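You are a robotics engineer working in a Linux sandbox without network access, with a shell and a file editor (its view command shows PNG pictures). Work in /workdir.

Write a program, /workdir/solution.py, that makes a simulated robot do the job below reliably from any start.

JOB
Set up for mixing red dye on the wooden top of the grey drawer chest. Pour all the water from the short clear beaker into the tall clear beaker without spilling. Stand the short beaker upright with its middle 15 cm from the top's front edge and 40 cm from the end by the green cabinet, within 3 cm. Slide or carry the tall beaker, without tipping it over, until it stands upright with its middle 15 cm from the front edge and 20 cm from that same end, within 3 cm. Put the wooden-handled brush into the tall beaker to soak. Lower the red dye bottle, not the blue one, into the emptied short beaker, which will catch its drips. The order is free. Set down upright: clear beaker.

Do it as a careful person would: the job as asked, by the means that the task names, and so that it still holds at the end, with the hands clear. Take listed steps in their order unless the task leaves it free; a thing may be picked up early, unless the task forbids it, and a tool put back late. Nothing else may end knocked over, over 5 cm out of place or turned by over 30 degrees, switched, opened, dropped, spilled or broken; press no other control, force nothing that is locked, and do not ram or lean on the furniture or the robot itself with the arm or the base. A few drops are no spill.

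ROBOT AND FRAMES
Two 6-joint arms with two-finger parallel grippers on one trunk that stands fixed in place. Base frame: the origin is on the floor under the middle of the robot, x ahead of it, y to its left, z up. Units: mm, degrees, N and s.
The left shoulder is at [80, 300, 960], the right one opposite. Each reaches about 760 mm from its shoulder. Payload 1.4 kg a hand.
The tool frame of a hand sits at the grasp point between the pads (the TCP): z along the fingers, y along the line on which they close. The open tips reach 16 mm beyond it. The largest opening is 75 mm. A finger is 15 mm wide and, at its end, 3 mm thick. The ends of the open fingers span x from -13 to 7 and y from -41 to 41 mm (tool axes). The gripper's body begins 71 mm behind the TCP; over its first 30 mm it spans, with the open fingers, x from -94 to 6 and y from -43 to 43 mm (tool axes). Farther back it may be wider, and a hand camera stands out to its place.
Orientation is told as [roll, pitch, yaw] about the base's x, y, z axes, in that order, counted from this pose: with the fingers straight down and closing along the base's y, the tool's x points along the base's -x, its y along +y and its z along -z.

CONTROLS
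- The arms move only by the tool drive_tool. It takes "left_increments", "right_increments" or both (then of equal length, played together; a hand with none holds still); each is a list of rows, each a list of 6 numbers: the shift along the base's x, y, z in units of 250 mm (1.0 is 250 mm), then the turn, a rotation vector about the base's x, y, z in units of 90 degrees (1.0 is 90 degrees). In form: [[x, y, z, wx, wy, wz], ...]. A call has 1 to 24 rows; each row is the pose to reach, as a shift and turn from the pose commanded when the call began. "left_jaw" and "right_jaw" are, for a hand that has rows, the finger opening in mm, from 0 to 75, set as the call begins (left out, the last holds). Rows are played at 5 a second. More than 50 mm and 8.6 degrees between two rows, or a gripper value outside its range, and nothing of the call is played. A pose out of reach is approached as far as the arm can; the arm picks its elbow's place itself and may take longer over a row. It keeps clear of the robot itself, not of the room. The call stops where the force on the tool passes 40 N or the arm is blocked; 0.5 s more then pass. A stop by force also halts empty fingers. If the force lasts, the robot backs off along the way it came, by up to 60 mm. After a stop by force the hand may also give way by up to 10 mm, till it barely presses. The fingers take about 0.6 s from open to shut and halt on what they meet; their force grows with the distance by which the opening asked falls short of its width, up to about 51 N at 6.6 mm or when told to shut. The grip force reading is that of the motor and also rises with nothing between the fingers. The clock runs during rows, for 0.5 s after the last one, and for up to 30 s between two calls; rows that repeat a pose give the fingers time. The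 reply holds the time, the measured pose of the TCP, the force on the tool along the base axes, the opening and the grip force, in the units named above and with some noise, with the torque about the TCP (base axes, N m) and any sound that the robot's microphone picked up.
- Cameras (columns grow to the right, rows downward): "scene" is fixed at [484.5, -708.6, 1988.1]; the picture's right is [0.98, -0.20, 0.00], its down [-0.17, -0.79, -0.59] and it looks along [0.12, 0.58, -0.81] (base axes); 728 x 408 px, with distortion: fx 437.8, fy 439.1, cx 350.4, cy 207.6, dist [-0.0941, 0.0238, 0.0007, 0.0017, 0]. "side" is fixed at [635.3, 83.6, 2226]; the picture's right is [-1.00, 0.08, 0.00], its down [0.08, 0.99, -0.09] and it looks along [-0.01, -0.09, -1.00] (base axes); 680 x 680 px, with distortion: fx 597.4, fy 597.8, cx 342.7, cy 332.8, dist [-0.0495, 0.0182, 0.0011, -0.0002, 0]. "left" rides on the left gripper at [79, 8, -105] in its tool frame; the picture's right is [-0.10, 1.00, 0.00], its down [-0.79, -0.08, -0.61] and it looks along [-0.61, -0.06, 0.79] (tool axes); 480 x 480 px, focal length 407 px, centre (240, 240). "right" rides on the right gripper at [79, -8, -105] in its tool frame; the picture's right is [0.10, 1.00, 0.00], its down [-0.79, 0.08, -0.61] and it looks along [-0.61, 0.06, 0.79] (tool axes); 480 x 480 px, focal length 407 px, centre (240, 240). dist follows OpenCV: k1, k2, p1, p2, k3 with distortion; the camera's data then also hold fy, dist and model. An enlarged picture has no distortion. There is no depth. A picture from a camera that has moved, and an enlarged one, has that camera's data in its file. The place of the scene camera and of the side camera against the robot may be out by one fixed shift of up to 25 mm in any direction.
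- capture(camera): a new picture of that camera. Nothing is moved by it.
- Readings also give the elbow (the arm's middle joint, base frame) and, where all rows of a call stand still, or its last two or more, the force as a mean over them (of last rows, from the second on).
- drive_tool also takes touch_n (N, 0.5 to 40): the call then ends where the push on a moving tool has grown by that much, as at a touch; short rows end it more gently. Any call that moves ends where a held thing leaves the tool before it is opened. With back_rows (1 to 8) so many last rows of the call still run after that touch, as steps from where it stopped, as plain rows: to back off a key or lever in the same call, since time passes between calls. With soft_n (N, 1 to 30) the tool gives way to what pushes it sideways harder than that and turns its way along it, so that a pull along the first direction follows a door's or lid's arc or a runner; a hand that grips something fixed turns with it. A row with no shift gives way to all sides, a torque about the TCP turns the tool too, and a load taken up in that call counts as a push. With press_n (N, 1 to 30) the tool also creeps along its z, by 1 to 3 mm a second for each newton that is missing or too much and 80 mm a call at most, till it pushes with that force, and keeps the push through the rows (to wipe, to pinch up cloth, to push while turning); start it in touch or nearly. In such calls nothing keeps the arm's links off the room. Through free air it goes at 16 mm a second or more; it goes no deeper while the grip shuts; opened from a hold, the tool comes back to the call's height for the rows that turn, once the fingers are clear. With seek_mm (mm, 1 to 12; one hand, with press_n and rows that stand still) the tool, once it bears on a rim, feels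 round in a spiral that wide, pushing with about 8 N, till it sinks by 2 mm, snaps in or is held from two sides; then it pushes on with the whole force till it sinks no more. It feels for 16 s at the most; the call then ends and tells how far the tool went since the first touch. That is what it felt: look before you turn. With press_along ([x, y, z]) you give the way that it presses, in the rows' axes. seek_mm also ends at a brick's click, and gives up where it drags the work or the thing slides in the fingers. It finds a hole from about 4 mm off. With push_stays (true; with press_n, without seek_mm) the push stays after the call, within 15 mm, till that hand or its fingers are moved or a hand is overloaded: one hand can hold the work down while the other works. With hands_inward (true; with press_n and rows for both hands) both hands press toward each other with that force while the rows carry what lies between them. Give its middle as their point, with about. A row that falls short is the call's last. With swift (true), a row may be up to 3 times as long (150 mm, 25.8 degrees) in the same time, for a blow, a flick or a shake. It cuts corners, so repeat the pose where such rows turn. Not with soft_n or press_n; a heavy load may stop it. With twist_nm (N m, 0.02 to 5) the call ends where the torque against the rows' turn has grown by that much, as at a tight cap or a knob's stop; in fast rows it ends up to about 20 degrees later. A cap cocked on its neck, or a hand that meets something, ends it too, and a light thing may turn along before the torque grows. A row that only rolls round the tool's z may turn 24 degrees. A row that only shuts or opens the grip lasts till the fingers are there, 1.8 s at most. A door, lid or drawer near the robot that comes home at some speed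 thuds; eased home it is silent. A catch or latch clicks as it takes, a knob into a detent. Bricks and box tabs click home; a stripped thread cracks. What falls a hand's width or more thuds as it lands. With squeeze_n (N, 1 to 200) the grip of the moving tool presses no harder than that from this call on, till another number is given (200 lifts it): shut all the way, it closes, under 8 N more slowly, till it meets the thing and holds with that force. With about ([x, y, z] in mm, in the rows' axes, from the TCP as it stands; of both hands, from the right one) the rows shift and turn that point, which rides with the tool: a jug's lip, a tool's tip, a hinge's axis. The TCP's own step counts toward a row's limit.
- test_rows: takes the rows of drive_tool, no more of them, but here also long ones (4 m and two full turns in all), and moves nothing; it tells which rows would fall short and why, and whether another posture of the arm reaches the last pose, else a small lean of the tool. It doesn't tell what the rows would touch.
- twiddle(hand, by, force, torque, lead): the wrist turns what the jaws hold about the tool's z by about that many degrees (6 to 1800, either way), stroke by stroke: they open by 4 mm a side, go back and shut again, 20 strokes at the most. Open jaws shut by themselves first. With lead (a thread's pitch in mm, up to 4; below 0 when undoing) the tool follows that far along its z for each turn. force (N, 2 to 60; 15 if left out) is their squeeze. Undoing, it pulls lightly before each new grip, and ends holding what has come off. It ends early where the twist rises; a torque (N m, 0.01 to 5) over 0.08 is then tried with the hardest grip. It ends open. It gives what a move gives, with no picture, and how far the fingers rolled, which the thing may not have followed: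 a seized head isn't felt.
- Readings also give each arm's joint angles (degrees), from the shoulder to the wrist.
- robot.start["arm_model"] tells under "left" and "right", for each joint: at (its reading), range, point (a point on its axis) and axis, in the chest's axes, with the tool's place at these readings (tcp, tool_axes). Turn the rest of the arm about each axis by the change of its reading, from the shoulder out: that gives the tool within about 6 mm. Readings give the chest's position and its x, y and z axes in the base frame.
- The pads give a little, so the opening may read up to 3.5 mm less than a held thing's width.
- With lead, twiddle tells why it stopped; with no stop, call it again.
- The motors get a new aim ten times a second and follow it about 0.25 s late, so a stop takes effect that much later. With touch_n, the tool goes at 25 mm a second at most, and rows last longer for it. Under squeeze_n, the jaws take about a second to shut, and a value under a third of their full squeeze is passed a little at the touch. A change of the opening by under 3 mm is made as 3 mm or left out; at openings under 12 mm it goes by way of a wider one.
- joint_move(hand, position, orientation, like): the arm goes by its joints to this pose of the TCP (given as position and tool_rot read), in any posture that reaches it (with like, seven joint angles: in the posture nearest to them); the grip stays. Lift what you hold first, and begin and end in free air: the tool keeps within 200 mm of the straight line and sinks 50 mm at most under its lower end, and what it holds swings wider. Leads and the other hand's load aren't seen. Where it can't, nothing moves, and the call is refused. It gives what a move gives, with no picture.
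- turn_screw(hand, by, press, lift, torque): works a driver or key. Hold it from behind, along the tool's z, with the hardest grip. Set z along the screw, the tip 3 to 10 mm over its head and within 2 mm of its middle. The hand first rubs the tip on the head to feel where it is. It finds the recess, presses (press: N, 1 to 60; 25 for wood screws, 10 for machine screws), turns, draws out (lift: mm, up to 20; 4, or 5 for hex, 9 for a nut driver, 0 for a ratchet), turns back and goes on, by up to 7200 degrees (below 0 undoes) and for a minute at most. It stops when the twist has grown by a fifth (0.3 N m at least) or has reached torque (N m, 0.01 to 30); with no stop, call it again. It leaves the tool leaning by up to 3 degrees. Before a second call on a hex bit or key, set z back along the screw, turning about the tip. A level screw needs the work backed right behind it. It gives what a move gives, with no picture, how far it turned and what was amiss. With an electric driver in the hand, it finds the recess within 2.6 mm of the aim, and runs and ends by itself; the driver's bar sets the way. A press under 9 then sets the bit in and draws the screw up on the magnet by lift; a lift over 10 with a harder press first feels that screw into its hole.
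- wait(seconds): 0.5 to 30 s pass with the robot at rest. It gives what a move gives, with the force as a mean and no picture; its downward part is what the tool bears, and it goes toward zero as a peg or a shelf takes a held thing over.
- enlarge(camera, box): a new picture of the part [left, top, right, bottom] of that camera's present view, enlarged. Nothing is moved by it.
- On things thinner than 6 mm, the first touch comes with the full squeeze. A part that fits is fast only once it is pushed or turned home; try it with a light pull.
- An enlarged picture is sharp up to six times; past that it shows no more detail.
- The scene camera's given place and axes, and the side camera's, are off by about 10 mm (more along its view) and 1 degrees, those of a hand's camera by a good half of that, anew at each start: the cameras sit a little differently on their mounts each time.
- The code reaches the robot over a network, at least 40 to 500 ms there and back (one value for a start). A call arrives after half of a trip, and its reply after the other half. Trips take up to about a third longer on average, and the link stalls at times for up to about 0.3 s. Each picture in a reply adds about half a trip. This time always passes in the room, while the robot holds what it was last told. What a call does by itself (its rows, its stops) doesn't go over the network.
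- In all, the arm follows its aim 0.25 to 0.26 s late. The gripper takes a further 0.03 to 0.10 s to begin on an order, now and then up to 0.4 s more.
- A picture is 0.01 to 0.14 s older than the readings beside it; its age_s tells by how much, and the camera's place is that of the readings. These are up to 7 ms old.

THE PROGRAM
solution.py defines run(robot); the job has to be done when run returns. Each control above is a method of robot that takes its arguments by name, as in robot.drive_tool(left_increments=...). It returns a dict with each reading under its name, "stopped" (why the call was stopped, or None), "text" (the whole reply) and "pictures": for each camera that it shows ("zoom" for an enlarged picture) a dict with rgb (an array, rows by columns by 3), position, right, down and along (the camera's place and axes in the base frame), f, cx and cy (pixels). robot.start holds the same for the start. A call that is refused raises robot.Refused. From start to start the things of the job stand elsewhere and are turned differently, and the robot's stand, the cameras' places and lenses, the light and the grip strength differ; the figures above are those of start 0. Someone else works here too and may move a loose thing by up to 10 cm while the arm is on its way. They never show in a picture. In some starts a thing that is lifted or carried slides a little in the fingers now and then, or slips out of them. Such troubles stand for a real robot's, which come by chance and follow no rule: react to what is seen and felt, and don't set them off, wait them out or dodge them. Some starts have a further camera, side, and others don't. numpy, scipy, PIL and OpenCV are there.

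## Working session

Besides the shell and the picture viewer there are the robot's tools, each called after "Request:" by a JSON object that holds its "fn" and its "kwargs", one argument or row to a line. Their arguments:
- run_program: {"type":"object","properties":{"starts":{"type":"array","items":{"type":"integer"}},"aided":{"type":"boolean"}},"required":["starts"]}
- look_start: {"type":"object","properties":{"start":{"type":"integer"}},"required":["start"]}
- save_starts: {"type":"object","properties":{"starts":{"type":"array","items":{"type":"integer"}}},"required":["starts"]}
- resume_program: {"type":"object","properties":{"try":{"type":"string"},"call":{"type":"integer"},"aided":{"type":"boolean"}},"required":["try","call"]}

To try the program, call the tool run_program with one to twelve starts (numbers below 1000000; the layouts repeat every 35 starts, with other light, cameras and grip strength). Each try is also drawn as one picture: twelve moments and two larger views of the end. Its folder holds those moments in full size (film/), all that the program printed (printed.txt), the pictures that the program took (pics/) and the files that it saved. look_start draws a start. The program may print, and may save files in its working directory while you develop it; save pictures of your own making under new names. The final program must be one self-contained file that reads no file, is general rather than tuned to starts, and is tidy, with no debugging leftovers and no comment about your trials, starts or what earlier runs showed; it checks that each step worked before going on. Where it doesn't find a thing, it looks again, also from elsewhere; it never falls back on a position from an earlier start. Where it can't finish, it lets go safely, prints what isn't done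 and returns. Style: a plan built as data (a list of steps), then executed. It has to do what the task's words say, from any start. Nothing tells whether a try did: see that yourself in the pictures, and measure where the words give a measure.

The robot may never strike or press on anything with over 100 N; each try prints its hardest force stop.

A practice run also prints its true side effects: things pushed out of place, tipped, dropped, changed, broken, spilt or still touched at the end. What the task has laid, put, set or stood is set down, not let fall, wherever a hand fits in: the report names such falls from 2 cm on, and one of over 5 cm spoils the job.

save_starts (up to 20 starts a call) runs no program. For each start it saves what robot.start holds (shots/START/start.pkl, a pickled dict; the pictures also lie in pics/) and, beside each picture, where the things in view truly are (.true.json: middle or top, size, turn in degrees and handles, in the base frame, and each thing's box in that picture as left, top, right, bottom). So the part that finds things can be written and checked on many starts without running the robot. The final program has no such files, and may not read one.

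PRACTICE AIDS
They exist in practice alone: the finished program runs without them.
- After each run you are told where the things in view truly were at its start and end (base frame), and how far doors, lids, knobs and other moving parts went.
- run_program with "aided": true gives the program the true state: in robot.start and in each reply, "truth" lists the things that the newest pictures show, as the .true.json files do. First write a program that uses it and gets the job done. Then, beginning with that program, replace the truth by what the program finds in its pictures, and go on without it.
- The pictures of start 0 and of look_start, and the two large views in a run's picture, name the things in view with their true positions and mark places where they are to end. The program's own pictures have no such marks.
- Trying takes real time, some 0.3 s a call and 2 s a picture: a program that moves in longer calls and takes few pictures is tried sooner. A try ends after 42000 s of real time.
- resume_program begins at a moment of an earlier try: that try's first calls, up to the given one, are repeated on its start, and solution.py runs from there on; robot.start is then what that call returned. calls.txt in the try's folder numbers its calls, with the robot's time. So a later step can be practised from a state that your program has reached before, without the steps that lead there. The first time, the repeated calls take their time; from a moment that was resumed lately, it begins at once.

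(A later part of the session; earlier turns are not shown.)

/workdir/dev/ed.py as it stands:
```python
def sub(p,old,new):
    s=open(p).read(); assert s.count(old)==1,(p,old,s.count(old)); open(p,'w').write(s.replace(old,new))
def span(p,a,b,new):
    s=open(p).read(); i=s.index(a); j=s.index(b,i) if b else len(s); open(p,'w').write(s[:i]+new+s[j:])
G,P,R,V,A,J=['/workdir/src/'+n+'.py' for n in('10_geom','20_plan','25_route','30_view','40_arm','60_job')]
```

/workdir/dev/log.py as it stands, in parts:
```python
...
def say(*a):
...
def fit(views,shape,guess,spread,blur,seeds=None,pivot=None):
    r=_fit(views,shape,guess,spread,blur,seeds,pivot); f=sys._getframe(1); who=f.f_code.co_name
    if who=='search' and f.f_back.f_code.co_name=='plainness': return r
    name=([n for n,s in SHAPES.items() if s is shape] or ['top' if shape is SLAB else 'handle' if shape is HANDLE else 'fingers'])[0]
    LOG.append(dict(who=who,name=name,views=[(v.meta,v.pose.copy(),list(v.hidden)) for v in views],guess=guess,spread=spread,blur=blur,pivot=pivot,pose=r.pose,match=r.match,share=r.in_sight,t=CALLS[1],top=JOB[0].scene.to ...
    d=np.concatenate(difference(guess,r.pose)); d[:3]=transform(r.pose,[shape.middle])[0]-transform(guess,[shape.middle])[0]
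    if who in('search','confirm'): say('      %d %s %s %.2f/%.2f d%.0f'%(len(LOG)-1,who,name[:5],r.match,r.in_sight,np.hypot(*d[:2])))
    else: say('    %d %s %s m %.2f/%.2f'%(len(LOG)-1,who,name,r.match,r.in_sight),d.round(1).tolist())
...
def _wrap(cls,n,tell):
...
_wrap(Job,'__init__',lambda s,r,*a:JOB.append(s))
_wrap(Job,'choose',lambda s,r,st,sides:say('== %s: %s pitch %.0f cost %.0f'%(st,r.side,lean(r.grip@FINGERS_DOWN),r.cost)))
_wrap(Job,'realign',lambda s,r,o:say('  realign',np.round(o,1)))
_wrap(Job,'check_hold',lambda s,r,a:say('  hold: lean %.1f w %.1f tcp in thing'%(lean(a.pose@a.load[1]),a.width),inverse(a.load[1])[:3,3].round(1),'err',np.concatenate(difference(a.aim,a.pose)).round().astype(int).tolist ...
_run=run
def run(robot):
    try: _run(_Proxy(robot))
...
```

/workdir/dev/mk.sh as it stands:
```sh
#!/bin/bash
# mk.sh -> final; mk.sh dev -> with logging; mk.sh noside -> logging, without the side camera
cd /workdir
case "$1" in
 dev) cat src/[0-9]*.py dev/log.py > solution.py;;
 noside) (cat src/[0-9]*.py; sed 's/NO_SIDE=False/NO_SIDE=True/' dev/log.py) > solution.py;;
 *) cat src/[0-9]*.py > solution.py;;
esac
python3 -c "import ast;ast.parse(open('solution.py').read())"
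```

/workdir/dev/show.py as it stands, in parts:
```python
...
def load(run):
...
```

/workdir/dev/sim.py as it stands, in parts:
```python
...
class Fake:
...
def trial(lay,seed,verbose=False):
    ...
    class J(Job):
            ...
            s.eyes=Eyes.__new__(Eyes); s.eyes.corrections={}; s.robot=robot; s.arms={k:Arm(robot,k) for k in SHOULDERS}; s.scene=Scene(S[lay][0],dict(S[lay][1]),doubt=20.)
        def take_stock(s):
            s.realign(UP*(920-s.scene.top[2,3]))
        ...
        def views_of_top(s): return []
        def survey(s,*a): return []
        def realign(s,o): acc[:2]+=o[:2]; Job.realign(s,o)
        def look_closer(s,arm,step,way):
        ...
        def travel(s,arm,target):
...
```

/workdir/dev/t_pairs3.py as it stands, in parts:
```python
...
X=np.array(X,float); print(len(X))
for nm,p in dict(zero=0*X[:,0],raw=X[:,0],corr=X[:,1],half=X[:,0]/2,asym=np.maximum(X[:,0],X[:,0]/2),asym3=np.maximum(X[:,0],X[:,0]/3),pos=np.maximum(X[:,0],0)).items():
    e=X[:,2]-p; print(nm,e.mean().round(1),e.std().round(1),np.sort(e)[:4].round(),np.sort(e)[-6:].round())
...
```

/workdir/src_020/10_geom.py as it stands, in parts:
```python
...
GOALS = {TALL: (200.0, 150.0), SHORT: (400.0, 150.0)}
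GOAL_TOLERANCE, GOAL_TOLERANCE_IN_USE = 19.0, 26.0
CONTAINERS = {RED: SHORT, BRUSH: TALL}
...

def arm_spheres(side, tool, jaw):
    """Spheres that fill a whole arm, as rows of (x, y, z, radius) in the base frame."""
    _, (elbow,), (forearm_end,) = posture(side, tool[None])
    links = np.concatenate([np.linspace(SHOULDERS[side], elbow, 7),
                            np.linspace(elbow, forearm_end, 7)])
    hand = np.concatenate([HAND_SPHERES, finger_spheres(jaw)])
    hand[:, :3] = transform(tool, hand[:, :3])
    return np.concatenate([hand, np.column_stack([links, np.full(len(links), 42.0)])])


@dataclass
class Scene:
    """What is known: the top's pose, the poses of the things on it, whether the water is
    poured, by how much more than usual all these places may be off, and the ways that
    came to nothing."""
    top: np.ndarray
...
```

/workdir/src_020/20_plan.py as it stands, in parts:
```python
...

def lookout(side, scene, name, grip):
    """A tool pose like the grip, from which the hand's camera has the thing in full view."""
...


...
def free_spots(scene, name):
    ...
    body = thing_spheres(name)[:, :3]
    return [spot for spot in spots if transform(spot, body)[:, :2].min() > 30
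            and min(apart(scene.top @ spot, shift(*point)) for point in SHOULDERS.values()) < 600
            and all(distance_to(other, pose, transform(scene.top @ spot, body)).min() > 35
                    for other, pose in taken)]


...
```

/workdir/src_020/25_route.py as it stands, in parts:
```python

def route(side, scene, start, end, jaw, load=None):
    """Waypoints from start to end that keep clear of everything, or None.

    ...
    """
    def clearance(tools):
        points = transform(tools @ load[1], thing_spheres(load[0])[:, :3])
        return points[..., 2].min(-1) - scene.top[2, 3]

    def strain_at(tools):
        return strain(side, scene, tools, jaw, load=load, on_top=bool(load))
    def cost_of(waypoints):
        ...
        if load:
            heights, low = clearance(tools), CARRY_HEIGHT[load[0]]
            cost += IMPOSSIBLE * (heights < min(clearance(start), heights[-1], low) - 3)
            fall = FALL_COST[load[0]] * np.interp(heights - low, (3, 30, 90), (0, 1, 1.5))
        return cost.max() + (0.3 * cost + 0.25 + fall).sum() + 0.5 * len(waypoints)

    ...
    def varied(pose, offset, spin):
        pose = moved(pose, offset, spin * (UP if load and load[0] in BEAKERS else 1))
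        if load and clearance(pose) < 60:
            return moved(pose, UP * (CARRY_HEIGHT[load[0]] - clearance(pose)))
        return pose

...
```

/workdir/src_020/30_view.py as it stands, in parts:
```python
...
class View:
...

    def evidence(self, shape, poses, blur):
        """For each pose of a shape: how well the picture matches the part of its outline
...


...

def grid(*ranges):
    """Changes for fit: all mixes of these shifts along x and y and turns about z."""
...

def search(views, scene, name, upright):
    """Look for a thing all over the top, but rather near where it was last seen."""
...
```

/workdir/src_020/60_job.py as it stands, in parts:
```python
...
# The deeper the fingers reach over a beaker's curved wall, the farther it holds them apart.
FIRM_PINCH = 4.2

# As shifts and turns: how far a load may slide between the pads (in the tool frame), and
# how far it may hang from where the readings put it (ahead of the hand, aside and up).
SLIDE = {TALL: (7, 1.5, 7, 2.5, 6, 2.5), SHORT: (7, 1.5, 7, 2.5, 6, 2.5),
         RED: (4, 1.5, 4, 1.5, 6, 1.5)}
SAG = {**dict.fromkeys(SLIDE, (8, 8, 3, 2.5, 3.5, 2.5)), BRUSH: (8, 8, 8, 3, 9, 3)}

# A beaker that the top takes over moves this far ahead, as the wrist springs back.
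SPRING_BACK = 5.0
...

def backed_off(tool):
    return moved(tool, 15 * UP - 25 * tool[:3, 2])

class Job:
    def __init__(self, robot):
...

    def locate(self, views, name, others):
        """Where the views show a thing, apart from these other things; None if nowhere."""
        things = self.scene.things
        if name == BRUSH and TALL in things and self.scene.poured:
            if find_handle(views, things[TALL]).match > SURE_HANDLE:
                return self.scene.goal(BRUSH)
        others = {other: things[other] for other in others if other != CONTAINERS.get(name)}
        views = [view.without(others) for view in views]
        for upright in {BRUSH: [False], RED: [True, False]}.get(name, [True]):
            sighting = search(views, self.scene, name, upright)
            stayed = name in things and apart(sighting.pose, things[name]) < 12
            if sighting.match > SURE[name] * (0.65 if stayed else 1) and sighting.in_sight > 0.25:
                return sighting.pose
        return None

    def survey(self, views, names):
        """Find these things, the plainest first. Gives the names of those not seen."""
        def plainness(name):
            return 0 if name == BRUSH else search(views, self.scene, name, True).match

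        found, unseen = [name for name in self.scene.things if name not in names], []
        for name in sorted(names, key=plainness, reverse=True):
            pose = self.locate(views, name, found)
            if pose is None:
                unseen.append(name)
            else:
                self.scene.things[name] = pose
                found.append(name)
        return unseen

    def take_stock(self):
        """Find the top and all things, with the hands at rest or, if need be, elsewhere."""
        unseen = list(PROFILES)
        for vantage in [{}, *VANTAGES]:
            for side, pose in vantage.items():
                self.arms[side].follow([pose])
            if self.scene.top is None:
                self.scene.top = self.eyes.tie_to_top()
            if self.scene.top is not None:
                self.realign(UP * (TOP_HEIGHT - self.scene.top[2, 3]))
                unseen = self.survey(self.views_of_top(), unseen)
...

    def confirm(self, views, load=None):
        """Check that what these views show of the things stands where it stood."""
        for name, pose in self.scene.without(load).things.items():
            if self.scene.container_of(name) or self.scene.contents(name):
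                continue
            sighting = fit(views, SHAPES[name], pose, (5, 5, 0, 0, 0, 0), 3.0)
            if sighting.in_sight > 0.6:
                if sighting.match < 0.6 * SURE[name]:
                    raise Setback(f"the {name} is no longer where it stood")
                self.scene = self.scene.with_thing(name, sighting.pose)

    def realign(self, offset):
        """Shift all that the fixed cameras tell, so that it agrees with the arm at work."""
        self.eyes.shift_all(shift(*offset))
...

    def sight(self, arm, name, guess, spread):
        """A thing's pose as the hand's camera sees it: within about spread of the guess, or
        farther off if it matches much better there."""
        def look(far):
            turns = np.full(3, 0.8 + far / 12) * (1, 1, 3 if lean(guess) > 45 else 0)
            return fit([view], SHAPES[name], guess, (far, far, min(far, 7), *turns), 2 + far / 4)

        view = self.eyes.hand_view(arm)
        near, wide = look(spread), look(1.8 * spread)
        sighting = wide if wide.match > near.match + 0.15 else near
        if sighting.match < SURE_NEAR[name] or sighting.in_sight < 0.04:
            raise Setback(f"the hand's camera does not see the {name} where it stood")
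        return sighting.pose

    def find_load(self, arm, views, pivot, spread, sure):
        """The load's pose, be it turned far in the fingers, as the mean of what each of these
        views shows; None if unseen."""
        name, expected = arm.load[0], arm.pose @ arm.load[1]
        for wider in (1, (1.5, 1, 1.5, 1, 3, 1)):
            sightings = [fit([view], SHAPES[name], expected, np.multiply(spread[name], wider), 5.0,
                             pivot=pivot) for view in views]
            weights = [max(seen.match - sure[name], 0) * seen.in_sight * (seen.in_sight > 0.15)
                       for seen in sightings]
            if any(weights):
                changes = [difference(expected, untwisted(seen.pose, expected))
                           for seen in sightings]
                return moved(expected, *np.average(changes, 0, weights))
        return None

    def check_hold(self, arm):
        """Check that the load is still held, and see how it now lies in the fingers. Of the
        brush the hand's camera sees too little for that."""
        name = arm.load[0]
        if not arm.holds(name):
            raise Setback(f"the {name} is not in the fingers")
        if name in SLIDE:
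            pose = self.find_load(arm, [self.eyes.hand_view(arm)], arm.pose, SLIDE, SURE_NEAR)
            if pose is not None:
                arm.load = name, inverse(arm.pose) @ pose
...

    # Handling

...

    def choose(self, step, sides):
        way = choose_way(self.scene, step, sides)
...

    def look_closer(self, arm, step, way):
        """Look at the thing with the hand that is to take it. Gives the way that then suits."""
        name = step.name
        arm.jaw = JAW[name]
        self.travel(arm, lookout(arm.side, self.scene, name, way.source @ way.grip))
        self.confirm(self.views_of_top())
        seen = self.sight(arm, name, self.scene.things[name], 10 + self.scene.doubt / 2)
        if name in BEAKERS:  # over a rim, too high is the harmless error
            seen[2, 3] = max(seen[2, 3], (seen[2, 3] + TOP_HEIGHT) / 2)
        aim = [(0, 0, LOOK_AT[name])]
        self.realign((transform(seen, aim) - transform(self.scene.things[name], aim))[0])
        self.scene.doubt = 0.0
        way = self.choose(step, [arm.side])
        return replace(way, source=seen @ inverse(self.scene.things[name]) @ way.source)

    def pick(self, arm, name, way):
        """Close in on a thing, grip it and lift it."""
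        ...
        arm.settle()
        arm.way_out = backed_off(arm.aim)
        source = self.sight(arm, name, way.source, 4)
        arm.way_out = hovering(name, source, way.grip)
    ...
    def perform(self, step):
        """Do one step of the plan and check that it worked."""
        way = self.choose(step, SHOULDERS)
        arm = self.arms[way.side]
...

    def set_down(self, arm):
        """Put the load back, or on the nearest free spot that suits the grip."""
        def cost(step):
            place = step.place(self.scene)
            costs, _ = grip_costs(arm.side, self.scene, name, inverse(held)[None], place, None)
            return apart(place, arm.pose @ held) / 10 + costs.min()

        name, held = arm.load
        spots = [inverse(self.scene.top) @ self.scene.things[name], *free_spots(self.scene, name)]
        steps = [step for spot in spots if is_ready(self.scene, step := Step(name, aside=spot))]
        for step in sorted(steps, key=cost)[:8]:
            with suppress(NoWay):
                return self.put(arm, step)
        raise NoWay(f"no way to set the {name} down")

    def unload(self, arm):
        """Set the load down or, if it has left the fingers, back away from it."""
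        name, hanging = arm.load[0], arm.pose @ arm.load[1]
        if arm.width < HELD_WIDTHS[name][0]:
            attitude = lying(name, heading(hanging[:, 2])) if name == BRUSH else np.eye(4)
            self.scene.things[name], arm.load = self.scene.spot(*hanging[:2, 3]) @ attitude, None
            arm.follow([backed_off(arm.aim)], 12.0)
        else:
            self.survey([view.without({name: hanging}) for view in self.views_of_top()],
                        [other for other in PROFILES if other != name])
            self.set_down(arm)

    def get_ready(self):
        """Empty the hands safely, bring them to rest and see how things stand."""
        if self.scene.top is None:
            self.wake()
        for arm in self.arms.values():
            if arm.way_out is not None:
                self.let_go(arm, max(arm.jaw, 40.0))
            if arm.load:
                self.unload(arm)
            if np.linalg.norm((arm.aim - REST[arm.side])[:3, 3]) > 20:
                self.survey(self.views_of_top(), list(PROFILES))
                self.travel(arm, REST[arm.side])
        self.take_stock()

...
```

View /workdir/v/show.png

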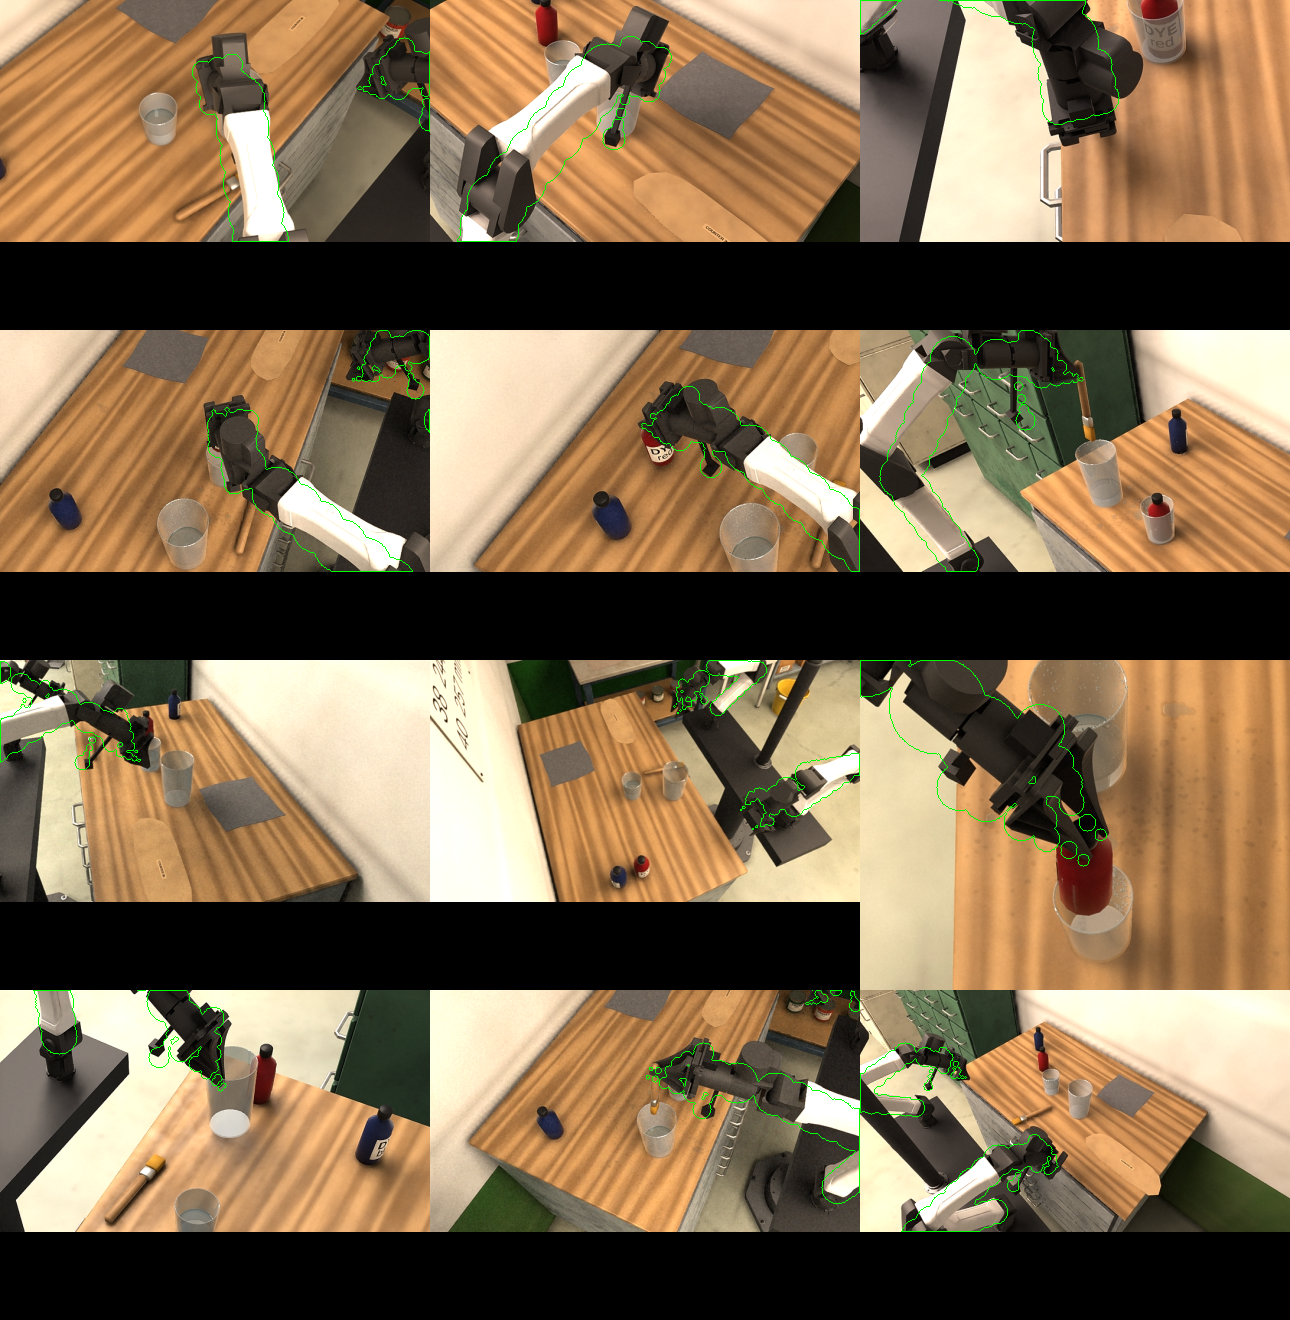

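```bash
cd /workdir/dev; export OMP_NUM_THREADS=1 OPENBLAS_NUM_THREADS=1; python3 - <<'E'
from ed import *
span(G,'def arm_spheres','@dataclass','''def arm_spheres(side, tool, jaw):
    """Spheres that amply fill a whole arm, as rows of (x, y, z, radius) in the base frame."""
    _, (elbow,), (forearm_end,) = posture(side, tool[None])
    wrist = transform(tool, [-TCP_FROM_WRIST])[0]
    across = unit(np.cross(UP, wrist - SHOULDERS[side]))
    forearm_start = elbow + 60 * np.cross(unit(forearm_end - elbow), across)
    wrist_motor = wrist + 58 * np.cross(unit(wrist - forearm_end), across)
    chain = [SHOULDERS[side], elbow, forearm_start, forearm_end, wrist, wrist_motor]
    links = np.linspace(chain[:-1], chain[1:], 8).reshape(-1, 3)
    hand = np.concatenate([HAND_SPHERES, finger_spheres(jaw)])
    return np.block([[transform(tool, hand[:, :3]), hand[:, 3:] + np.minimum(hand[:, 3:], 11)],
                     [links, np.full((len(links), 1), 48.0)]])


''')
sub(G,'19.0, 26.0','19.0, 24.0')
E
python3 t_mask.py "[('020_start135',75,0),('020_start133',20,0),('020_start109',147,0),('020_start116',123,0),('020_start116',117,0),('020_start133',205,0),('020_start107',9,0),('020_start88',35,0),('019_start88',118,1),('020_start128',80,0),('020_start137',117,0),('020_start133',4,0)]" new
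sed -i "s/pos=np.maximum(X\[:,0\],0))/pos=np.maximum(X[:,0],0),casym=np.maximum(X[:,1],X[:,1]\/2),c3=X[:,1]+4)/" t_pairs3.py; python3 t_pairs3.py | grep "^raw\|^corr\|asym\|^c3"
```

```text
raw 3.0 4.4 [-6. -5. -4. -4.] [ 9.  9. 10. 12. 23. 24.]
corr 3.0 3.9 [-11.  -4.  -3.  -2.] [10. 12. 12. 13. 15. 16.]
asym 0.2 3.9 [-15.  -7.  -7.  -6.] [ 7.  7.  7.  8. 11. 14.]
asym3 -0.7 4.5 [-18. -11. -10. -10.] [ 7.  7.  7.  7.  8. 11.]
casym 0.7 4.8 [-17. -10.  -9.  -9.] [ 9. 10. 10. 10. 12. 13.]
c3 -1.0 3.9 [-15.  -8.  -7.  -6.] [ 6.  8.  8.  9. 11. 12.]
```

View /workdir/v/show.png

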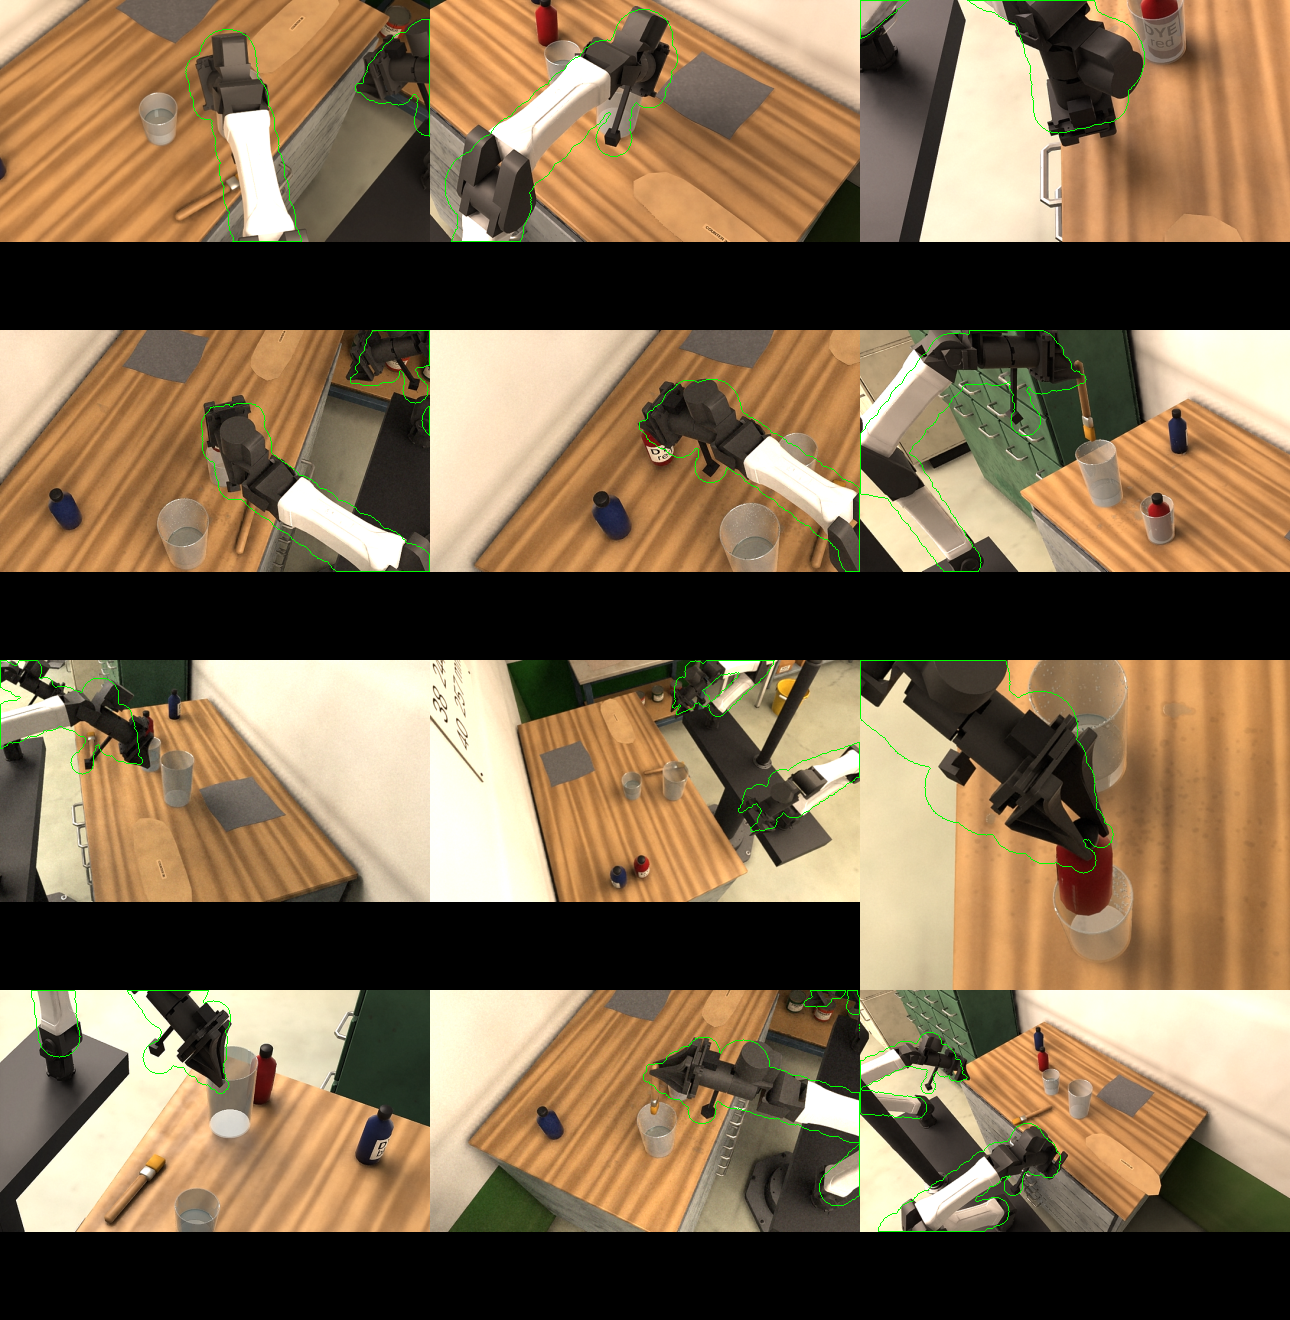

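```bash
cd /workdir/dev; export OMP_NUM_THREADS=1 OPENBLAS_NUM_THREADS=1; python3 - <<'E'
from ed import *
sub(V,'''def grid(*ranges):''','''def fit_sparingly(view, shape, guess, spreads, pivot=None):
    """The fit within the first spread, unless a later, wider one matches clearly better."""
    best = None
    for spread in spreads:
        sighting = fit([view], shape, guess, spread, 2.5 + spread[0] / 4, pivot=pivot)
        if best is None or sighting.match > best.match + 0.12:
            best = sighting
        if best.match > 0.7:
            break
    return best


def grid(*ranges):''')
sub(V,'''def search(views, scene''','''def revisit(views, name, pose):
    """Look for a thing about where it stood."""
    return fit(views, SHAPES[name], pose, (9, 9, 0, 0, 0, 5 * (lean(pose) > 45)), 4.0)


def search(views, scene''')
sub(V,'''    def evidence(self''','''    def shows(self, name, pose):
        """The share of a thing's outline that would be in sight."""
        return self.evidence(SHAPES[name], pose[None], 1.5)[1][0]

    def evidence(self''')

span(J,'    def locate(self','    def take_stock','''    def locate(self, views, name, others):
        """Where the views show a thing, apart from these other things; None if nowhere."""
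        things = self.scene.things
        if name == BRUSH and TALL in things and self.scene.poured:
            if find_handle(views, things[TALL]).match > SURE_HANDLE:
                return self.scene.goal(BRUSH)
        others = {other: things[other] for other in others if other != CONTAINERS.get(name)}
        views = [view.without(others) for view in views]
        stayed = self.stayed(views, name)
        if stayed.match < SURE[name]:
            for upright in {BRUSH: [False], RED: [True, False]}.get(name, [True]):
                found = search(views, self.scene, name, upright)
                if found.match > max(SURE[name], stayed.match + 0.12) and found.in_sight > 0.4:
                    return found.pose
        return stayed.pose if stayed.match > 0.65 * SURE[name] else None

    def stayed(self, views, name):
        """The sighting of a thing about where it was; without a match if that is hidden."""
        pose = self.scene.things.get(name)
        if pose is not None and (name != BRUSH or lean(pose) > 45):
            sighting = revisit(views, name, pose)
            if sighting.in_sight > 0.2:
                return sighting
        return Sighting(pose, 0.0, 0.0)

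    def survey(self, views, names):
        """Find these things, the plainest first. Gives the names of those not seen."""
        def plainness(name):
            if name == BRUSH:
                return -1
            if name in self.scene.things:
                return self.stayed(views, name).match
            return search(views, self.scene, name, True).match

        found, unseen = [name for name in self.scene.things if name not in names], []
        for name in sorted(names, key=plainness, reverse=True):
            pose = self.locate(views, name, found)
            if pose is None:
                unseen.append(name)
            else:
                self.scene.things[name] = pose
                found.append(name)
        return unseen

''')
span(J,'    def confirm(self','    def realign','''    def confirm(self, views, load=None):
        """Check that what these views show of the things stands where it stood."""
        for name in self.scene.without(load).things:
            if self.scene.container_of(name) or self.scene.contents(name):
                continue
            sighting = self.stayed(views, name)
            if sighting.in_sight > 0.6:
                if sighting.match < 0.65 * SURE[name]:
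                    raise Setback(f"the {name} is no longer where it stood")
                if sighting.match > SURE[name]:
                    self.scene.things[name] = sighting.pose

''')
span(J,'    def sight(self, arm','    # Handling','''    def sight(self, arm, name, guess, spread):
        """A thing's pose as the hand's camera sees it, within about spread of the guess."""
        turns = np.full(3, 0.8 + spread / 12) * (1, 1, 3 if lean(guess) > 45 else 0)
        spreads = np.outer((1, 1.8), (spread, spread, min(spread, 8), *turns))
        sighting = fit_sparingly(self.eyes.hand_view(arm), SHAPES[name], guess, spreads)
        if sighting.match < SURE_NEAR[name] or sighting.in_sight < 0.04:
            raise Setback(f"the hand's camera does not see the {name} where it stood")
        return sighting.pose

    def check_hold(self, arm):
        """Check that the load is still held, and see how it now lies in the fingers. Of the
        brush the hand's camera sees too little for that."""
        name, expected = arm.load[0], arm.pose @ arm.load[1]
        if not arm.holds(name):
            raise Setback(f"the {name} is not in the fingers")
        if name in SLIDE:
            spreads = [np.multiply(SLIDE[name], factor) for factor in (0.35, 1, TURNED_FAR)]
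            seen = fit_sparingly(self.eyes.hand_view(arm), SHAPES[name], expected, spreads,
                                 arm.pose)
            if seen.match > SURE_NEAR[name] and seen.in_sight > 0.15:
                arm.load = name, inverse(arm.pose) @ untwisted(seen.pose, expected)

    def check_load(self, arm):
        """See with the fixed cameras where the load truly hangs among the other things. Its
        height is better known from the lift, unless it has been turned over since."""
        self.check_hold(arm)
        name, held = arm.load
        x, y, z = arm.pose[:3, 3]
        views = self.eyes.fixed_views(
            mixes((x - 170, x + 170), (y - 170, y + 170), (TOP_HEIGHT, z + 20)).T)
        if views:
            hanging = find_load(views, name, arm.pose, held)
            self.confirm([view.without({name: hanging}) for view in views], name)
            offset = (arm.pose - hanging @ inverse(held))[:3, 3]
            self.realign(offset * (1, 1, name == BRUSH))
            arm.load = name, inverse(arm.pose) @ moved(hanging, offset)

''')
span(J,'def backed_off','class Job','''def find_load(views, name, tool, held):
    """Where a load hangs, as the mean of what those views tell that show enough of it."""
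    expected = tool @ held
    pivot = shift(*tool[:3, 3]) @ turn("z", heading(tool[:, 1]) - 90)
    spreads = [np.multiply(SAG[name], factor) for factor in (1, TURNED_FAR)]
    changes, weights = [np.zeros((2, 3))], [0.01]
    for view in views:
        if view.shows(name, expected) > 0.3:
            seen = fit_sparingly(view, SHAPES[name], expected, spreads, pivot)
            changes.append(difference(expected, untwisted(seen.pose, expected)))
            weights.append(max(seen.match - SURE_HELD[name], 0) * seen.in_sight)
    return moved(expected, *np.average(changes, 0, weights))


''')
sub(J,'''(8, 8, 8, 3, 9, 3)}
''','''(8, 8, 8, 3, 9, 3)}
TURNED_FAR = (1.5, 1, 1.5, 1, 3, 1)
''')
span(J,'    def choose(self','    def pick(self','''    def look_closer(self, arm, step, way):
        """Look at the thing with the hand that is to take it. Gives the way that then suits."""
        name, grip = step.name, way.source @ way.grip
        arm.jaw = JAW[name]
        self.travel(arm, lookout(arm.side, self.scene, name, grip))
        self.confirm(self.views_of_top())
        seen = self.sight(arm, name, way.source, 10 + self.scene.doubt / 2)
        if name in BEAKERS:
            # A beaker that seems to lean tells that the hand leans, and with it the way ahead.
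            ahead = (seen @ way.grip - arm.pose)[:3, 3]
            seen = moved(seen, np.cross(np.cross(seen[:3, 2], UP), ahead) + RIM_MARGIN * UP)
        self.realign((seen @ way.grip - grip)[:3, 3])
        self.scene.doubt = 0.0
        return required_way(self.scene.with_thing(name, seen), step, [arm.side])

''')
sub(J,'''def find_load(views''','''def required_way(scene, step, sides):
    way = choose_way(scene, step, sides)
    if way.cost >= IMPOSSIBLE:
        raise NoWay(f"no way to {step}")
    return way


def find_load(views''')
sub(J,"way = self.choose(step, SHOULDERS)","way = required_way(self.scene, step, SHOULDERS)")
sub(J,"        arm.way_out = backed_off(arm.aim)\n","")
sub(J,"FIRM_PINCH = 4.2\n","FIRM_PINCH = 4.2\n\n# A rim is taken to lie this much higher till it is seen from close by.\nRIM_MARGIN = 5.0\n")
span(J,'    def set_down(self','def run(robot)','''    def set_down(self, arm):
        """Put the load back, or on the nearest free spot that suits the grip, or else lower
        it where it hangs."""
        def cost(step):
            place = step.place(self.scene)
            costs, _ = grip_costs(arm.side, self.scene, name, inverse(held)[None], place, None)
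            return apart(place, arm.pose @ held) / 10 + costs.min()

        name, held = arm.load
        spots = [inverse(self.scene.top) @ self.scene.things[name], *free_spots(self.scene, name)]
        steps = [step for spot in spots if is_ready(self.scene, step := Step(name, aside=spot))]
        for step in sorted(steps, key=cost)[:8]:
            with suppress(NoWay):
                return self.put(arm, step)
        if arm.sink(clearance(self.scene, arm.pose, arm.load)) > 40:
            raise NoWay(f"no way to set the {name} down")
        arm.way_out = backed_off(arm.side, self.scene.without(name), arm.pose, JAW[name])
        return self.let_go(arm, JAW[name])

    def unload(self, arm):
        """Set the load down or, if it has left the fingers, note where it must have landed."""
        name, hanging = arm.load[0], arm.pose @ arm.load[1]
        if arm.width < HELD_WIDTHS[name][0]:
            attitude = lying(name, heading(hanging[:, 2])) if name == BRUSH else np.eye(4)
            self.scene.things[name], arm.load = self.scene.spot(*hanging[:2, 3]) @ attitude, None
        else:
            self.survey([view.without({name: hanging}) for view in self.views_of_top()],
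                        [other for other in PROFILES if other != name])
            self.set_down(arm)

    def get_ready(self):
        """Empty the hands safely, bring them to rest and see how things stand."""
        if self.scene.top is None:
            self.wake()
        for arm in self.arms.values():
            if arm.way_out is not None:
                self.let_go(arm, max(arm.jaw, 40.0))
            if arm.load:
                self.unload(arm)
            if np.linalg.norm((arm.aim - REST[arm.side])[:3, 3]) > 20:
                with suppress(Setback):
                    arm.go(backed_off(arm.side, self.scene, arm.aim, arm.jaw), 12.0, 6.0)
                self.survey(self.views_of_top(), list(PROFILES))
                self.travel(arm, REST[arm.side])
        self.take_stock()


''')
sub(P,'''def lookout(side''','''def backed_off(side, scene, tool, jaw):
    """A tool pose in reach that lifts the fingers off whatever they were at."""
    back, nod = mixes((25, 10), range(-15, 16, 5))
    tools = shift(0.0, 0.0, 20.0) @ tool @ shift(0.0, 0.0, -back) @ turn("y", nod)
    return tools[np.argmin(strain(side, scene, tools, jaw) + (nod / 6) ** 2)]


def lookout(side''')
sub(P,'''    return [spot for spot in spots if transform(spot, body)[:, :2].min() > 30
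''','''    return [spot for spot in spots if transform(spot, body)[:, :2].min() > 30
            and not (name in GOALS and apart(scene.top @ spot, scene.goal(name)) < 45)
''')
sub(R,'''    def clearance(tools):
        points = transform(tools @ load[1], thing_spheres(load[0])[:, :3])
        return points[..., 2].min(-1) - scene.top[2, 3]

''','')
sub(R,'''def route(side''','''def clearance(scene, tools, load):
    """How high above the top a load hangs at these tool poses."""
    points = transform(tools @ load[1], thing_spheres(load[0])[:, :3])
    return points[..., 2].min(-1) - scene.top[2, 3]


def route(side''')
sub(R,'''            heights, low = clearance(tools), CARRY_HEIGHT[load[0]]
            cost += IMPOSSIBLE * (heights < min(clearance(start), heights[-1], low) - 3)
''','''            heights, low = clearance(scene, tools, load), CARRY_HEIGHT[load[0]]
            lowest = min(clearance(scene, start, load), heights[-1], low) - 3
            cost += IMPOSSIBLE * (heights < lowest)
''')
sub(R,'''        if load and clearance(pose) < 60:
            return moved(pose, UP * (CARRY_HEIGHT[load[0]] - clearance(pose)))
''','''        if load and (height := clearance(scene, pose, load)) < 60:
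            return moved(pose, UP * (CARRY_HEIGHT[load[0]] - height))
''')
L='/workdir/dev/log.py'
sub(L,"who=f.f_code.co_name\n","who=f.f_code.co_name\n    while who in('fit_sparingly','revisit','stayed'): f=f.f_back; who=f.f_code.co_name\n    if who=='plainness': return r\n")
sub(L,"if who in('search','confirm'):","if who in('search','confirm','locate'):")
span(L,"_wrap(Job,'choose'","_wrap(Job,'realign'","""_rw=required_way
def required_way(sc,st,sides):
    r=_rw(sc,st,sides); say('== %s: %s pitch %.0f cost %.0f'%(st,r.side,lean(r.grip@FINGERS_DOWN),r.cost)); return r
""")
E
./mk.sh dev; cat sim.py
```

```text
# kinematic stand-in: no pictures, the job's own scene is the truth
import base
from base import *
S=pickle.load(open('/workdir/dev/scenes.pkl','rb'))
class Fake:
    class Refused(Exception): pass
    def __init__(s):
        s.cmd={k:v.copy() for k,v in REST.items()}; s.pose=dict(s.cmd); s.w={'left':75.,'right':75.}; s.start=s.read(''); s.t=0; s.mingap=99
    def read(s,text):
        r={'stopped':None,'text':text}
        for k,p in s.pose.items():
            r[k+'_position']=p[:3,3]; r[k+'_tool_rot']=Rotation.from_matrix((p@FINGERS_DOWN)[:3,:3]).as_euler('xyz',degrees=True); r[k+'_gripper_width']=s.w[k]
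        return r
    def wait(s,seconds): pass
    def drive_tool(s,**k):
        side='left' if 'left_increments' in k else 'right'; c0=s.cmd[side]; arm=JOB.arms[side]; prev=c0; text=''
        s.w[side]=k[side+'_jaw'] or {TALL:5,SHORT:5,RED:25,BRUSH:17}[JOB.cur]
        for i,row in enumerate(k[side+'_increments']):
            r=np.array(row)*ROW_UNITS; p=moved(c0,r[:3],r[3:]); o,sp=difference(prev,p); prev=p; s.t+=.2
            if np.linalg.norm(o)>50 or np.linalg.norm(sp)>8.6: raise s.Refused('row too long')
            sl=posture(side,p[None])[0][0]
            if sl<-3: text='out of reach: row %d short by %.1f mm'%(i+1,-2*sl); s.cmd[side]=s.pose[side]; break
            s.cmd[side]=s.pose[side]=p
            if arm.load:
                low=(p@arm.load[1])[2,3] if lean(p@arm.load[1])<45 else p[2,3]-15
                if low<JOB.scene.top[2,3]: s.pose[side]=moved(p,UP*(JOB.scene.top[2,3]-low))
        s.t+=.7
        return s.read(text)
def trial(lay,seed,verbose=False):
    global JOB
    rnd=np.random.default_rng(lay*1000+seed); out=[]
    gain={k:rnd.normal(9,6) for k in SHOULDERS}; bias={k:rnd.normal(0,6,3) for k in SHOULDERS}; acc=np.zeros(3)
    state=dict(move=rnd.integers(0,8),looks=0,turned=False)
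    def need(side,p):
        d=(p[:3,3]-SHOULDERS[side])*[1,1,0]
        return (bias[side]+unit(d)*gain[side]*(np.linalg.norm(d)-400)/270+rnd.normal(0,2,3))*[1,1,0]-acc
    class J(Job):
        def __init__(s,robot):
            global JOB; JOB=s
            s.eyes=Eyes.__new__(Eyes); s.eyes.corrections={}; s.robot=robot; s.arms={k:Arm(robot,k) for k in SHOULDERS}; s.scene=Scene(S[lay][0],dict(S[lay][1]),doubt=20.)
        def take_stock(s):
            s.realign(UP*(920-s.scene.top[2,3]))
            for n,p in s.scene.things.items():
                if n!=BRUSH: s.scene.things[n]=standing(*p[:2,3])
        def views_of_top(s): return []
        def survey(s,*a): return []
        def realign(s,o): acc[:2]+=o[:2]; Job.realign(s,o)
        def look_closer(s,arm,step,way):
            s.cur=step.name; state['turned']=False; w=Job.look_closer(s,arm,step,way)
            out.append('%s%s%s%.0f'%(step.name[0].upper(),'' if step.aside is None else '~',w.side[0],lean(w.grip@FINGERS_DOWN))); return w
        def travel(s,arm,target):
            if arm.load and arm.load[0]!=BRUSH:
                w=route(arm.side,s.scene.without(arm.load[0]),arm.aim,target,arm.width,arm.load)
                if w:
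                    p=along(w,5.,5.)@arm.load[1]; h=p[:,2,3]-s.scene.top[2,3]; d=np.linalg.norm(np.diff(p[:,:2,3],axis=0),axis=1)
                    out.append('(%d:%.0f/%.0f)'%(len(w),d[h[1:]>28].sum(),d.sum()))
            Job.travel(s,arm,target)
        def confirm(s,views,load=None):
            state['looks']+=1
            if state['looks']-1==state['move'] and not s.scene.container_of(s.cur):
                for _ in range(100):
                    a=rnd.uniform(0,7); old=s.scene.things[s.cur]; p=moved(old,rnd.uniform(40,100)*np.array([np.cos(a),np.sin(a),0]))
                    body=transform(p,thing_spheres(s.cur)[:,:3]); far=lambda q:min(apart(q,shift(*x)) for x in SHOULDERS.values())
                    if transform(inverse(s.scene.top),body)[:,:2].min()>10 and far(p)<max(far(old),660) and all(distance_to(n,q,body).min()>25 for n,q in s.scene.without(s.cur).things.items()):
                        s.scene=s.scene.with_thing(s.cur,p); raise Setback('moved')
        def sight(s,arm,name,guess,spread): return moved(guess,need(arm.side,guess)+UP*2*bias[arm.side][2]*(spread>5))
        def check_hold(s,arm):
            if not state['turned']: state['turned']=True; arm.load=arm.load[0],turn('y',rnd.normal(0,5))@shift(rnd.normal(0,2),0.,rnd.normal(0,3))@arm.load[1]
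        def check_load(s,arm):
            s.check_hold(arm); s.realign(need(arm.side,arm.pose))
    def pr(*a):
        t=' '.join(map(str,a))
        if verbose: print(t)
        if not t.startswith('Plan'): out.append('['+t.replace('Setback: ','')[:60]+']')
    old=base.Job; base.Job=J; base.print=pr; t=time.time(); f=Fake()
    try: base.run(f)
    finally: base.Job=old
    print('%2d/%d %3.0fs t%3.0f'%(lay,seed,time.time()-t,f.t),*out,flush=True)
if __name__=='__main__':
    import warnings; warnings.simplefilter('ignore')
    for seed in eval(sys.argv[2]):
        for lay in eval(sys.argv[1]): trial(lay,seed,len(sys.argv)>3)
```

```bash
cd /workdir; ls; ls dev src runs | head -100; wc -l src/*.py; cat dev/mk.sh
```

```text
dev
pics
runs
shots
solution.py
src
src_015
src_016
src_018
src_019
src_020
start0
v
dev:
base.py
bottle_fit.py
dbg.py
e1.py
e2.py
e3.py
e4.py
ed.py
exp_depth.py
f1.py
f2.py
feas.py
hist.py
kin0.py
lay.py
lib0.py
log.py
minp.py
mk.sh
mont.py
ov.py
pinch.py
place.py
sags.py
scenes.pkl
sheet.py
show.py
sim.py
simall.sh
slips.py
t_b88.py
t_brush.py
t_fing.py
t_hold.py
t_loads.py
t_loads2.py
t_loads3.py
t_mask.py
t_pairs.py
t_pairs2.py
t_pairs3.py
t_pic.py
t_rest.py
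t_scenes.py
t_soak.py
t_sure.py
t_things.py
t_top.py
t_top2.py
t_wet.py
t_wide.py

runs:
003_start0
004_start0
005_start0
006_start0
007_start15
008_start14
008_start21
008_start24
009_start14
010_start14
011_start0
011_start1
011_start12
011_start21
011_start5
011_start8
012_start0
014_start0
015_start27
015_start29
015_start5
015_start9
016_start27
016_start29
016_start5
016_start9
017_start12
017_start20
017_start31
018_start101
018_start73
018_start77
018_start80
018_start82
018_start86
018_start89
018_start90
018_start92
018_start95
018_start96
018_start99
019_start101
019_start71
019_start75
019_start77
019_start78
  318 src/10_geom.py
  319 src/20_plan.py
   73 src/25_route.py
  430 src/30_view.py
  116 src/40_arm.py
  406 src/60_job.py
 1662 total
#!/bin/bash
# mk.sh -> final; mk.sh dev -> with logging; mk.sh noside -> logging, without the side camera
cd /workdir
case "$1" in
 dev) cat src/[0-9]*.py dev/log.py > solution.py;;
 noside) (cat src/[0-9]*.py; sed 's/NO_SIDE=False/NO_SIDE=True/' dev/log.py) > solution.py;;
 *) cat src/[0-9]*.py > solution.py;;
esac
python3 -c "import ast;ast.parse(open('solution.py').read())"
```

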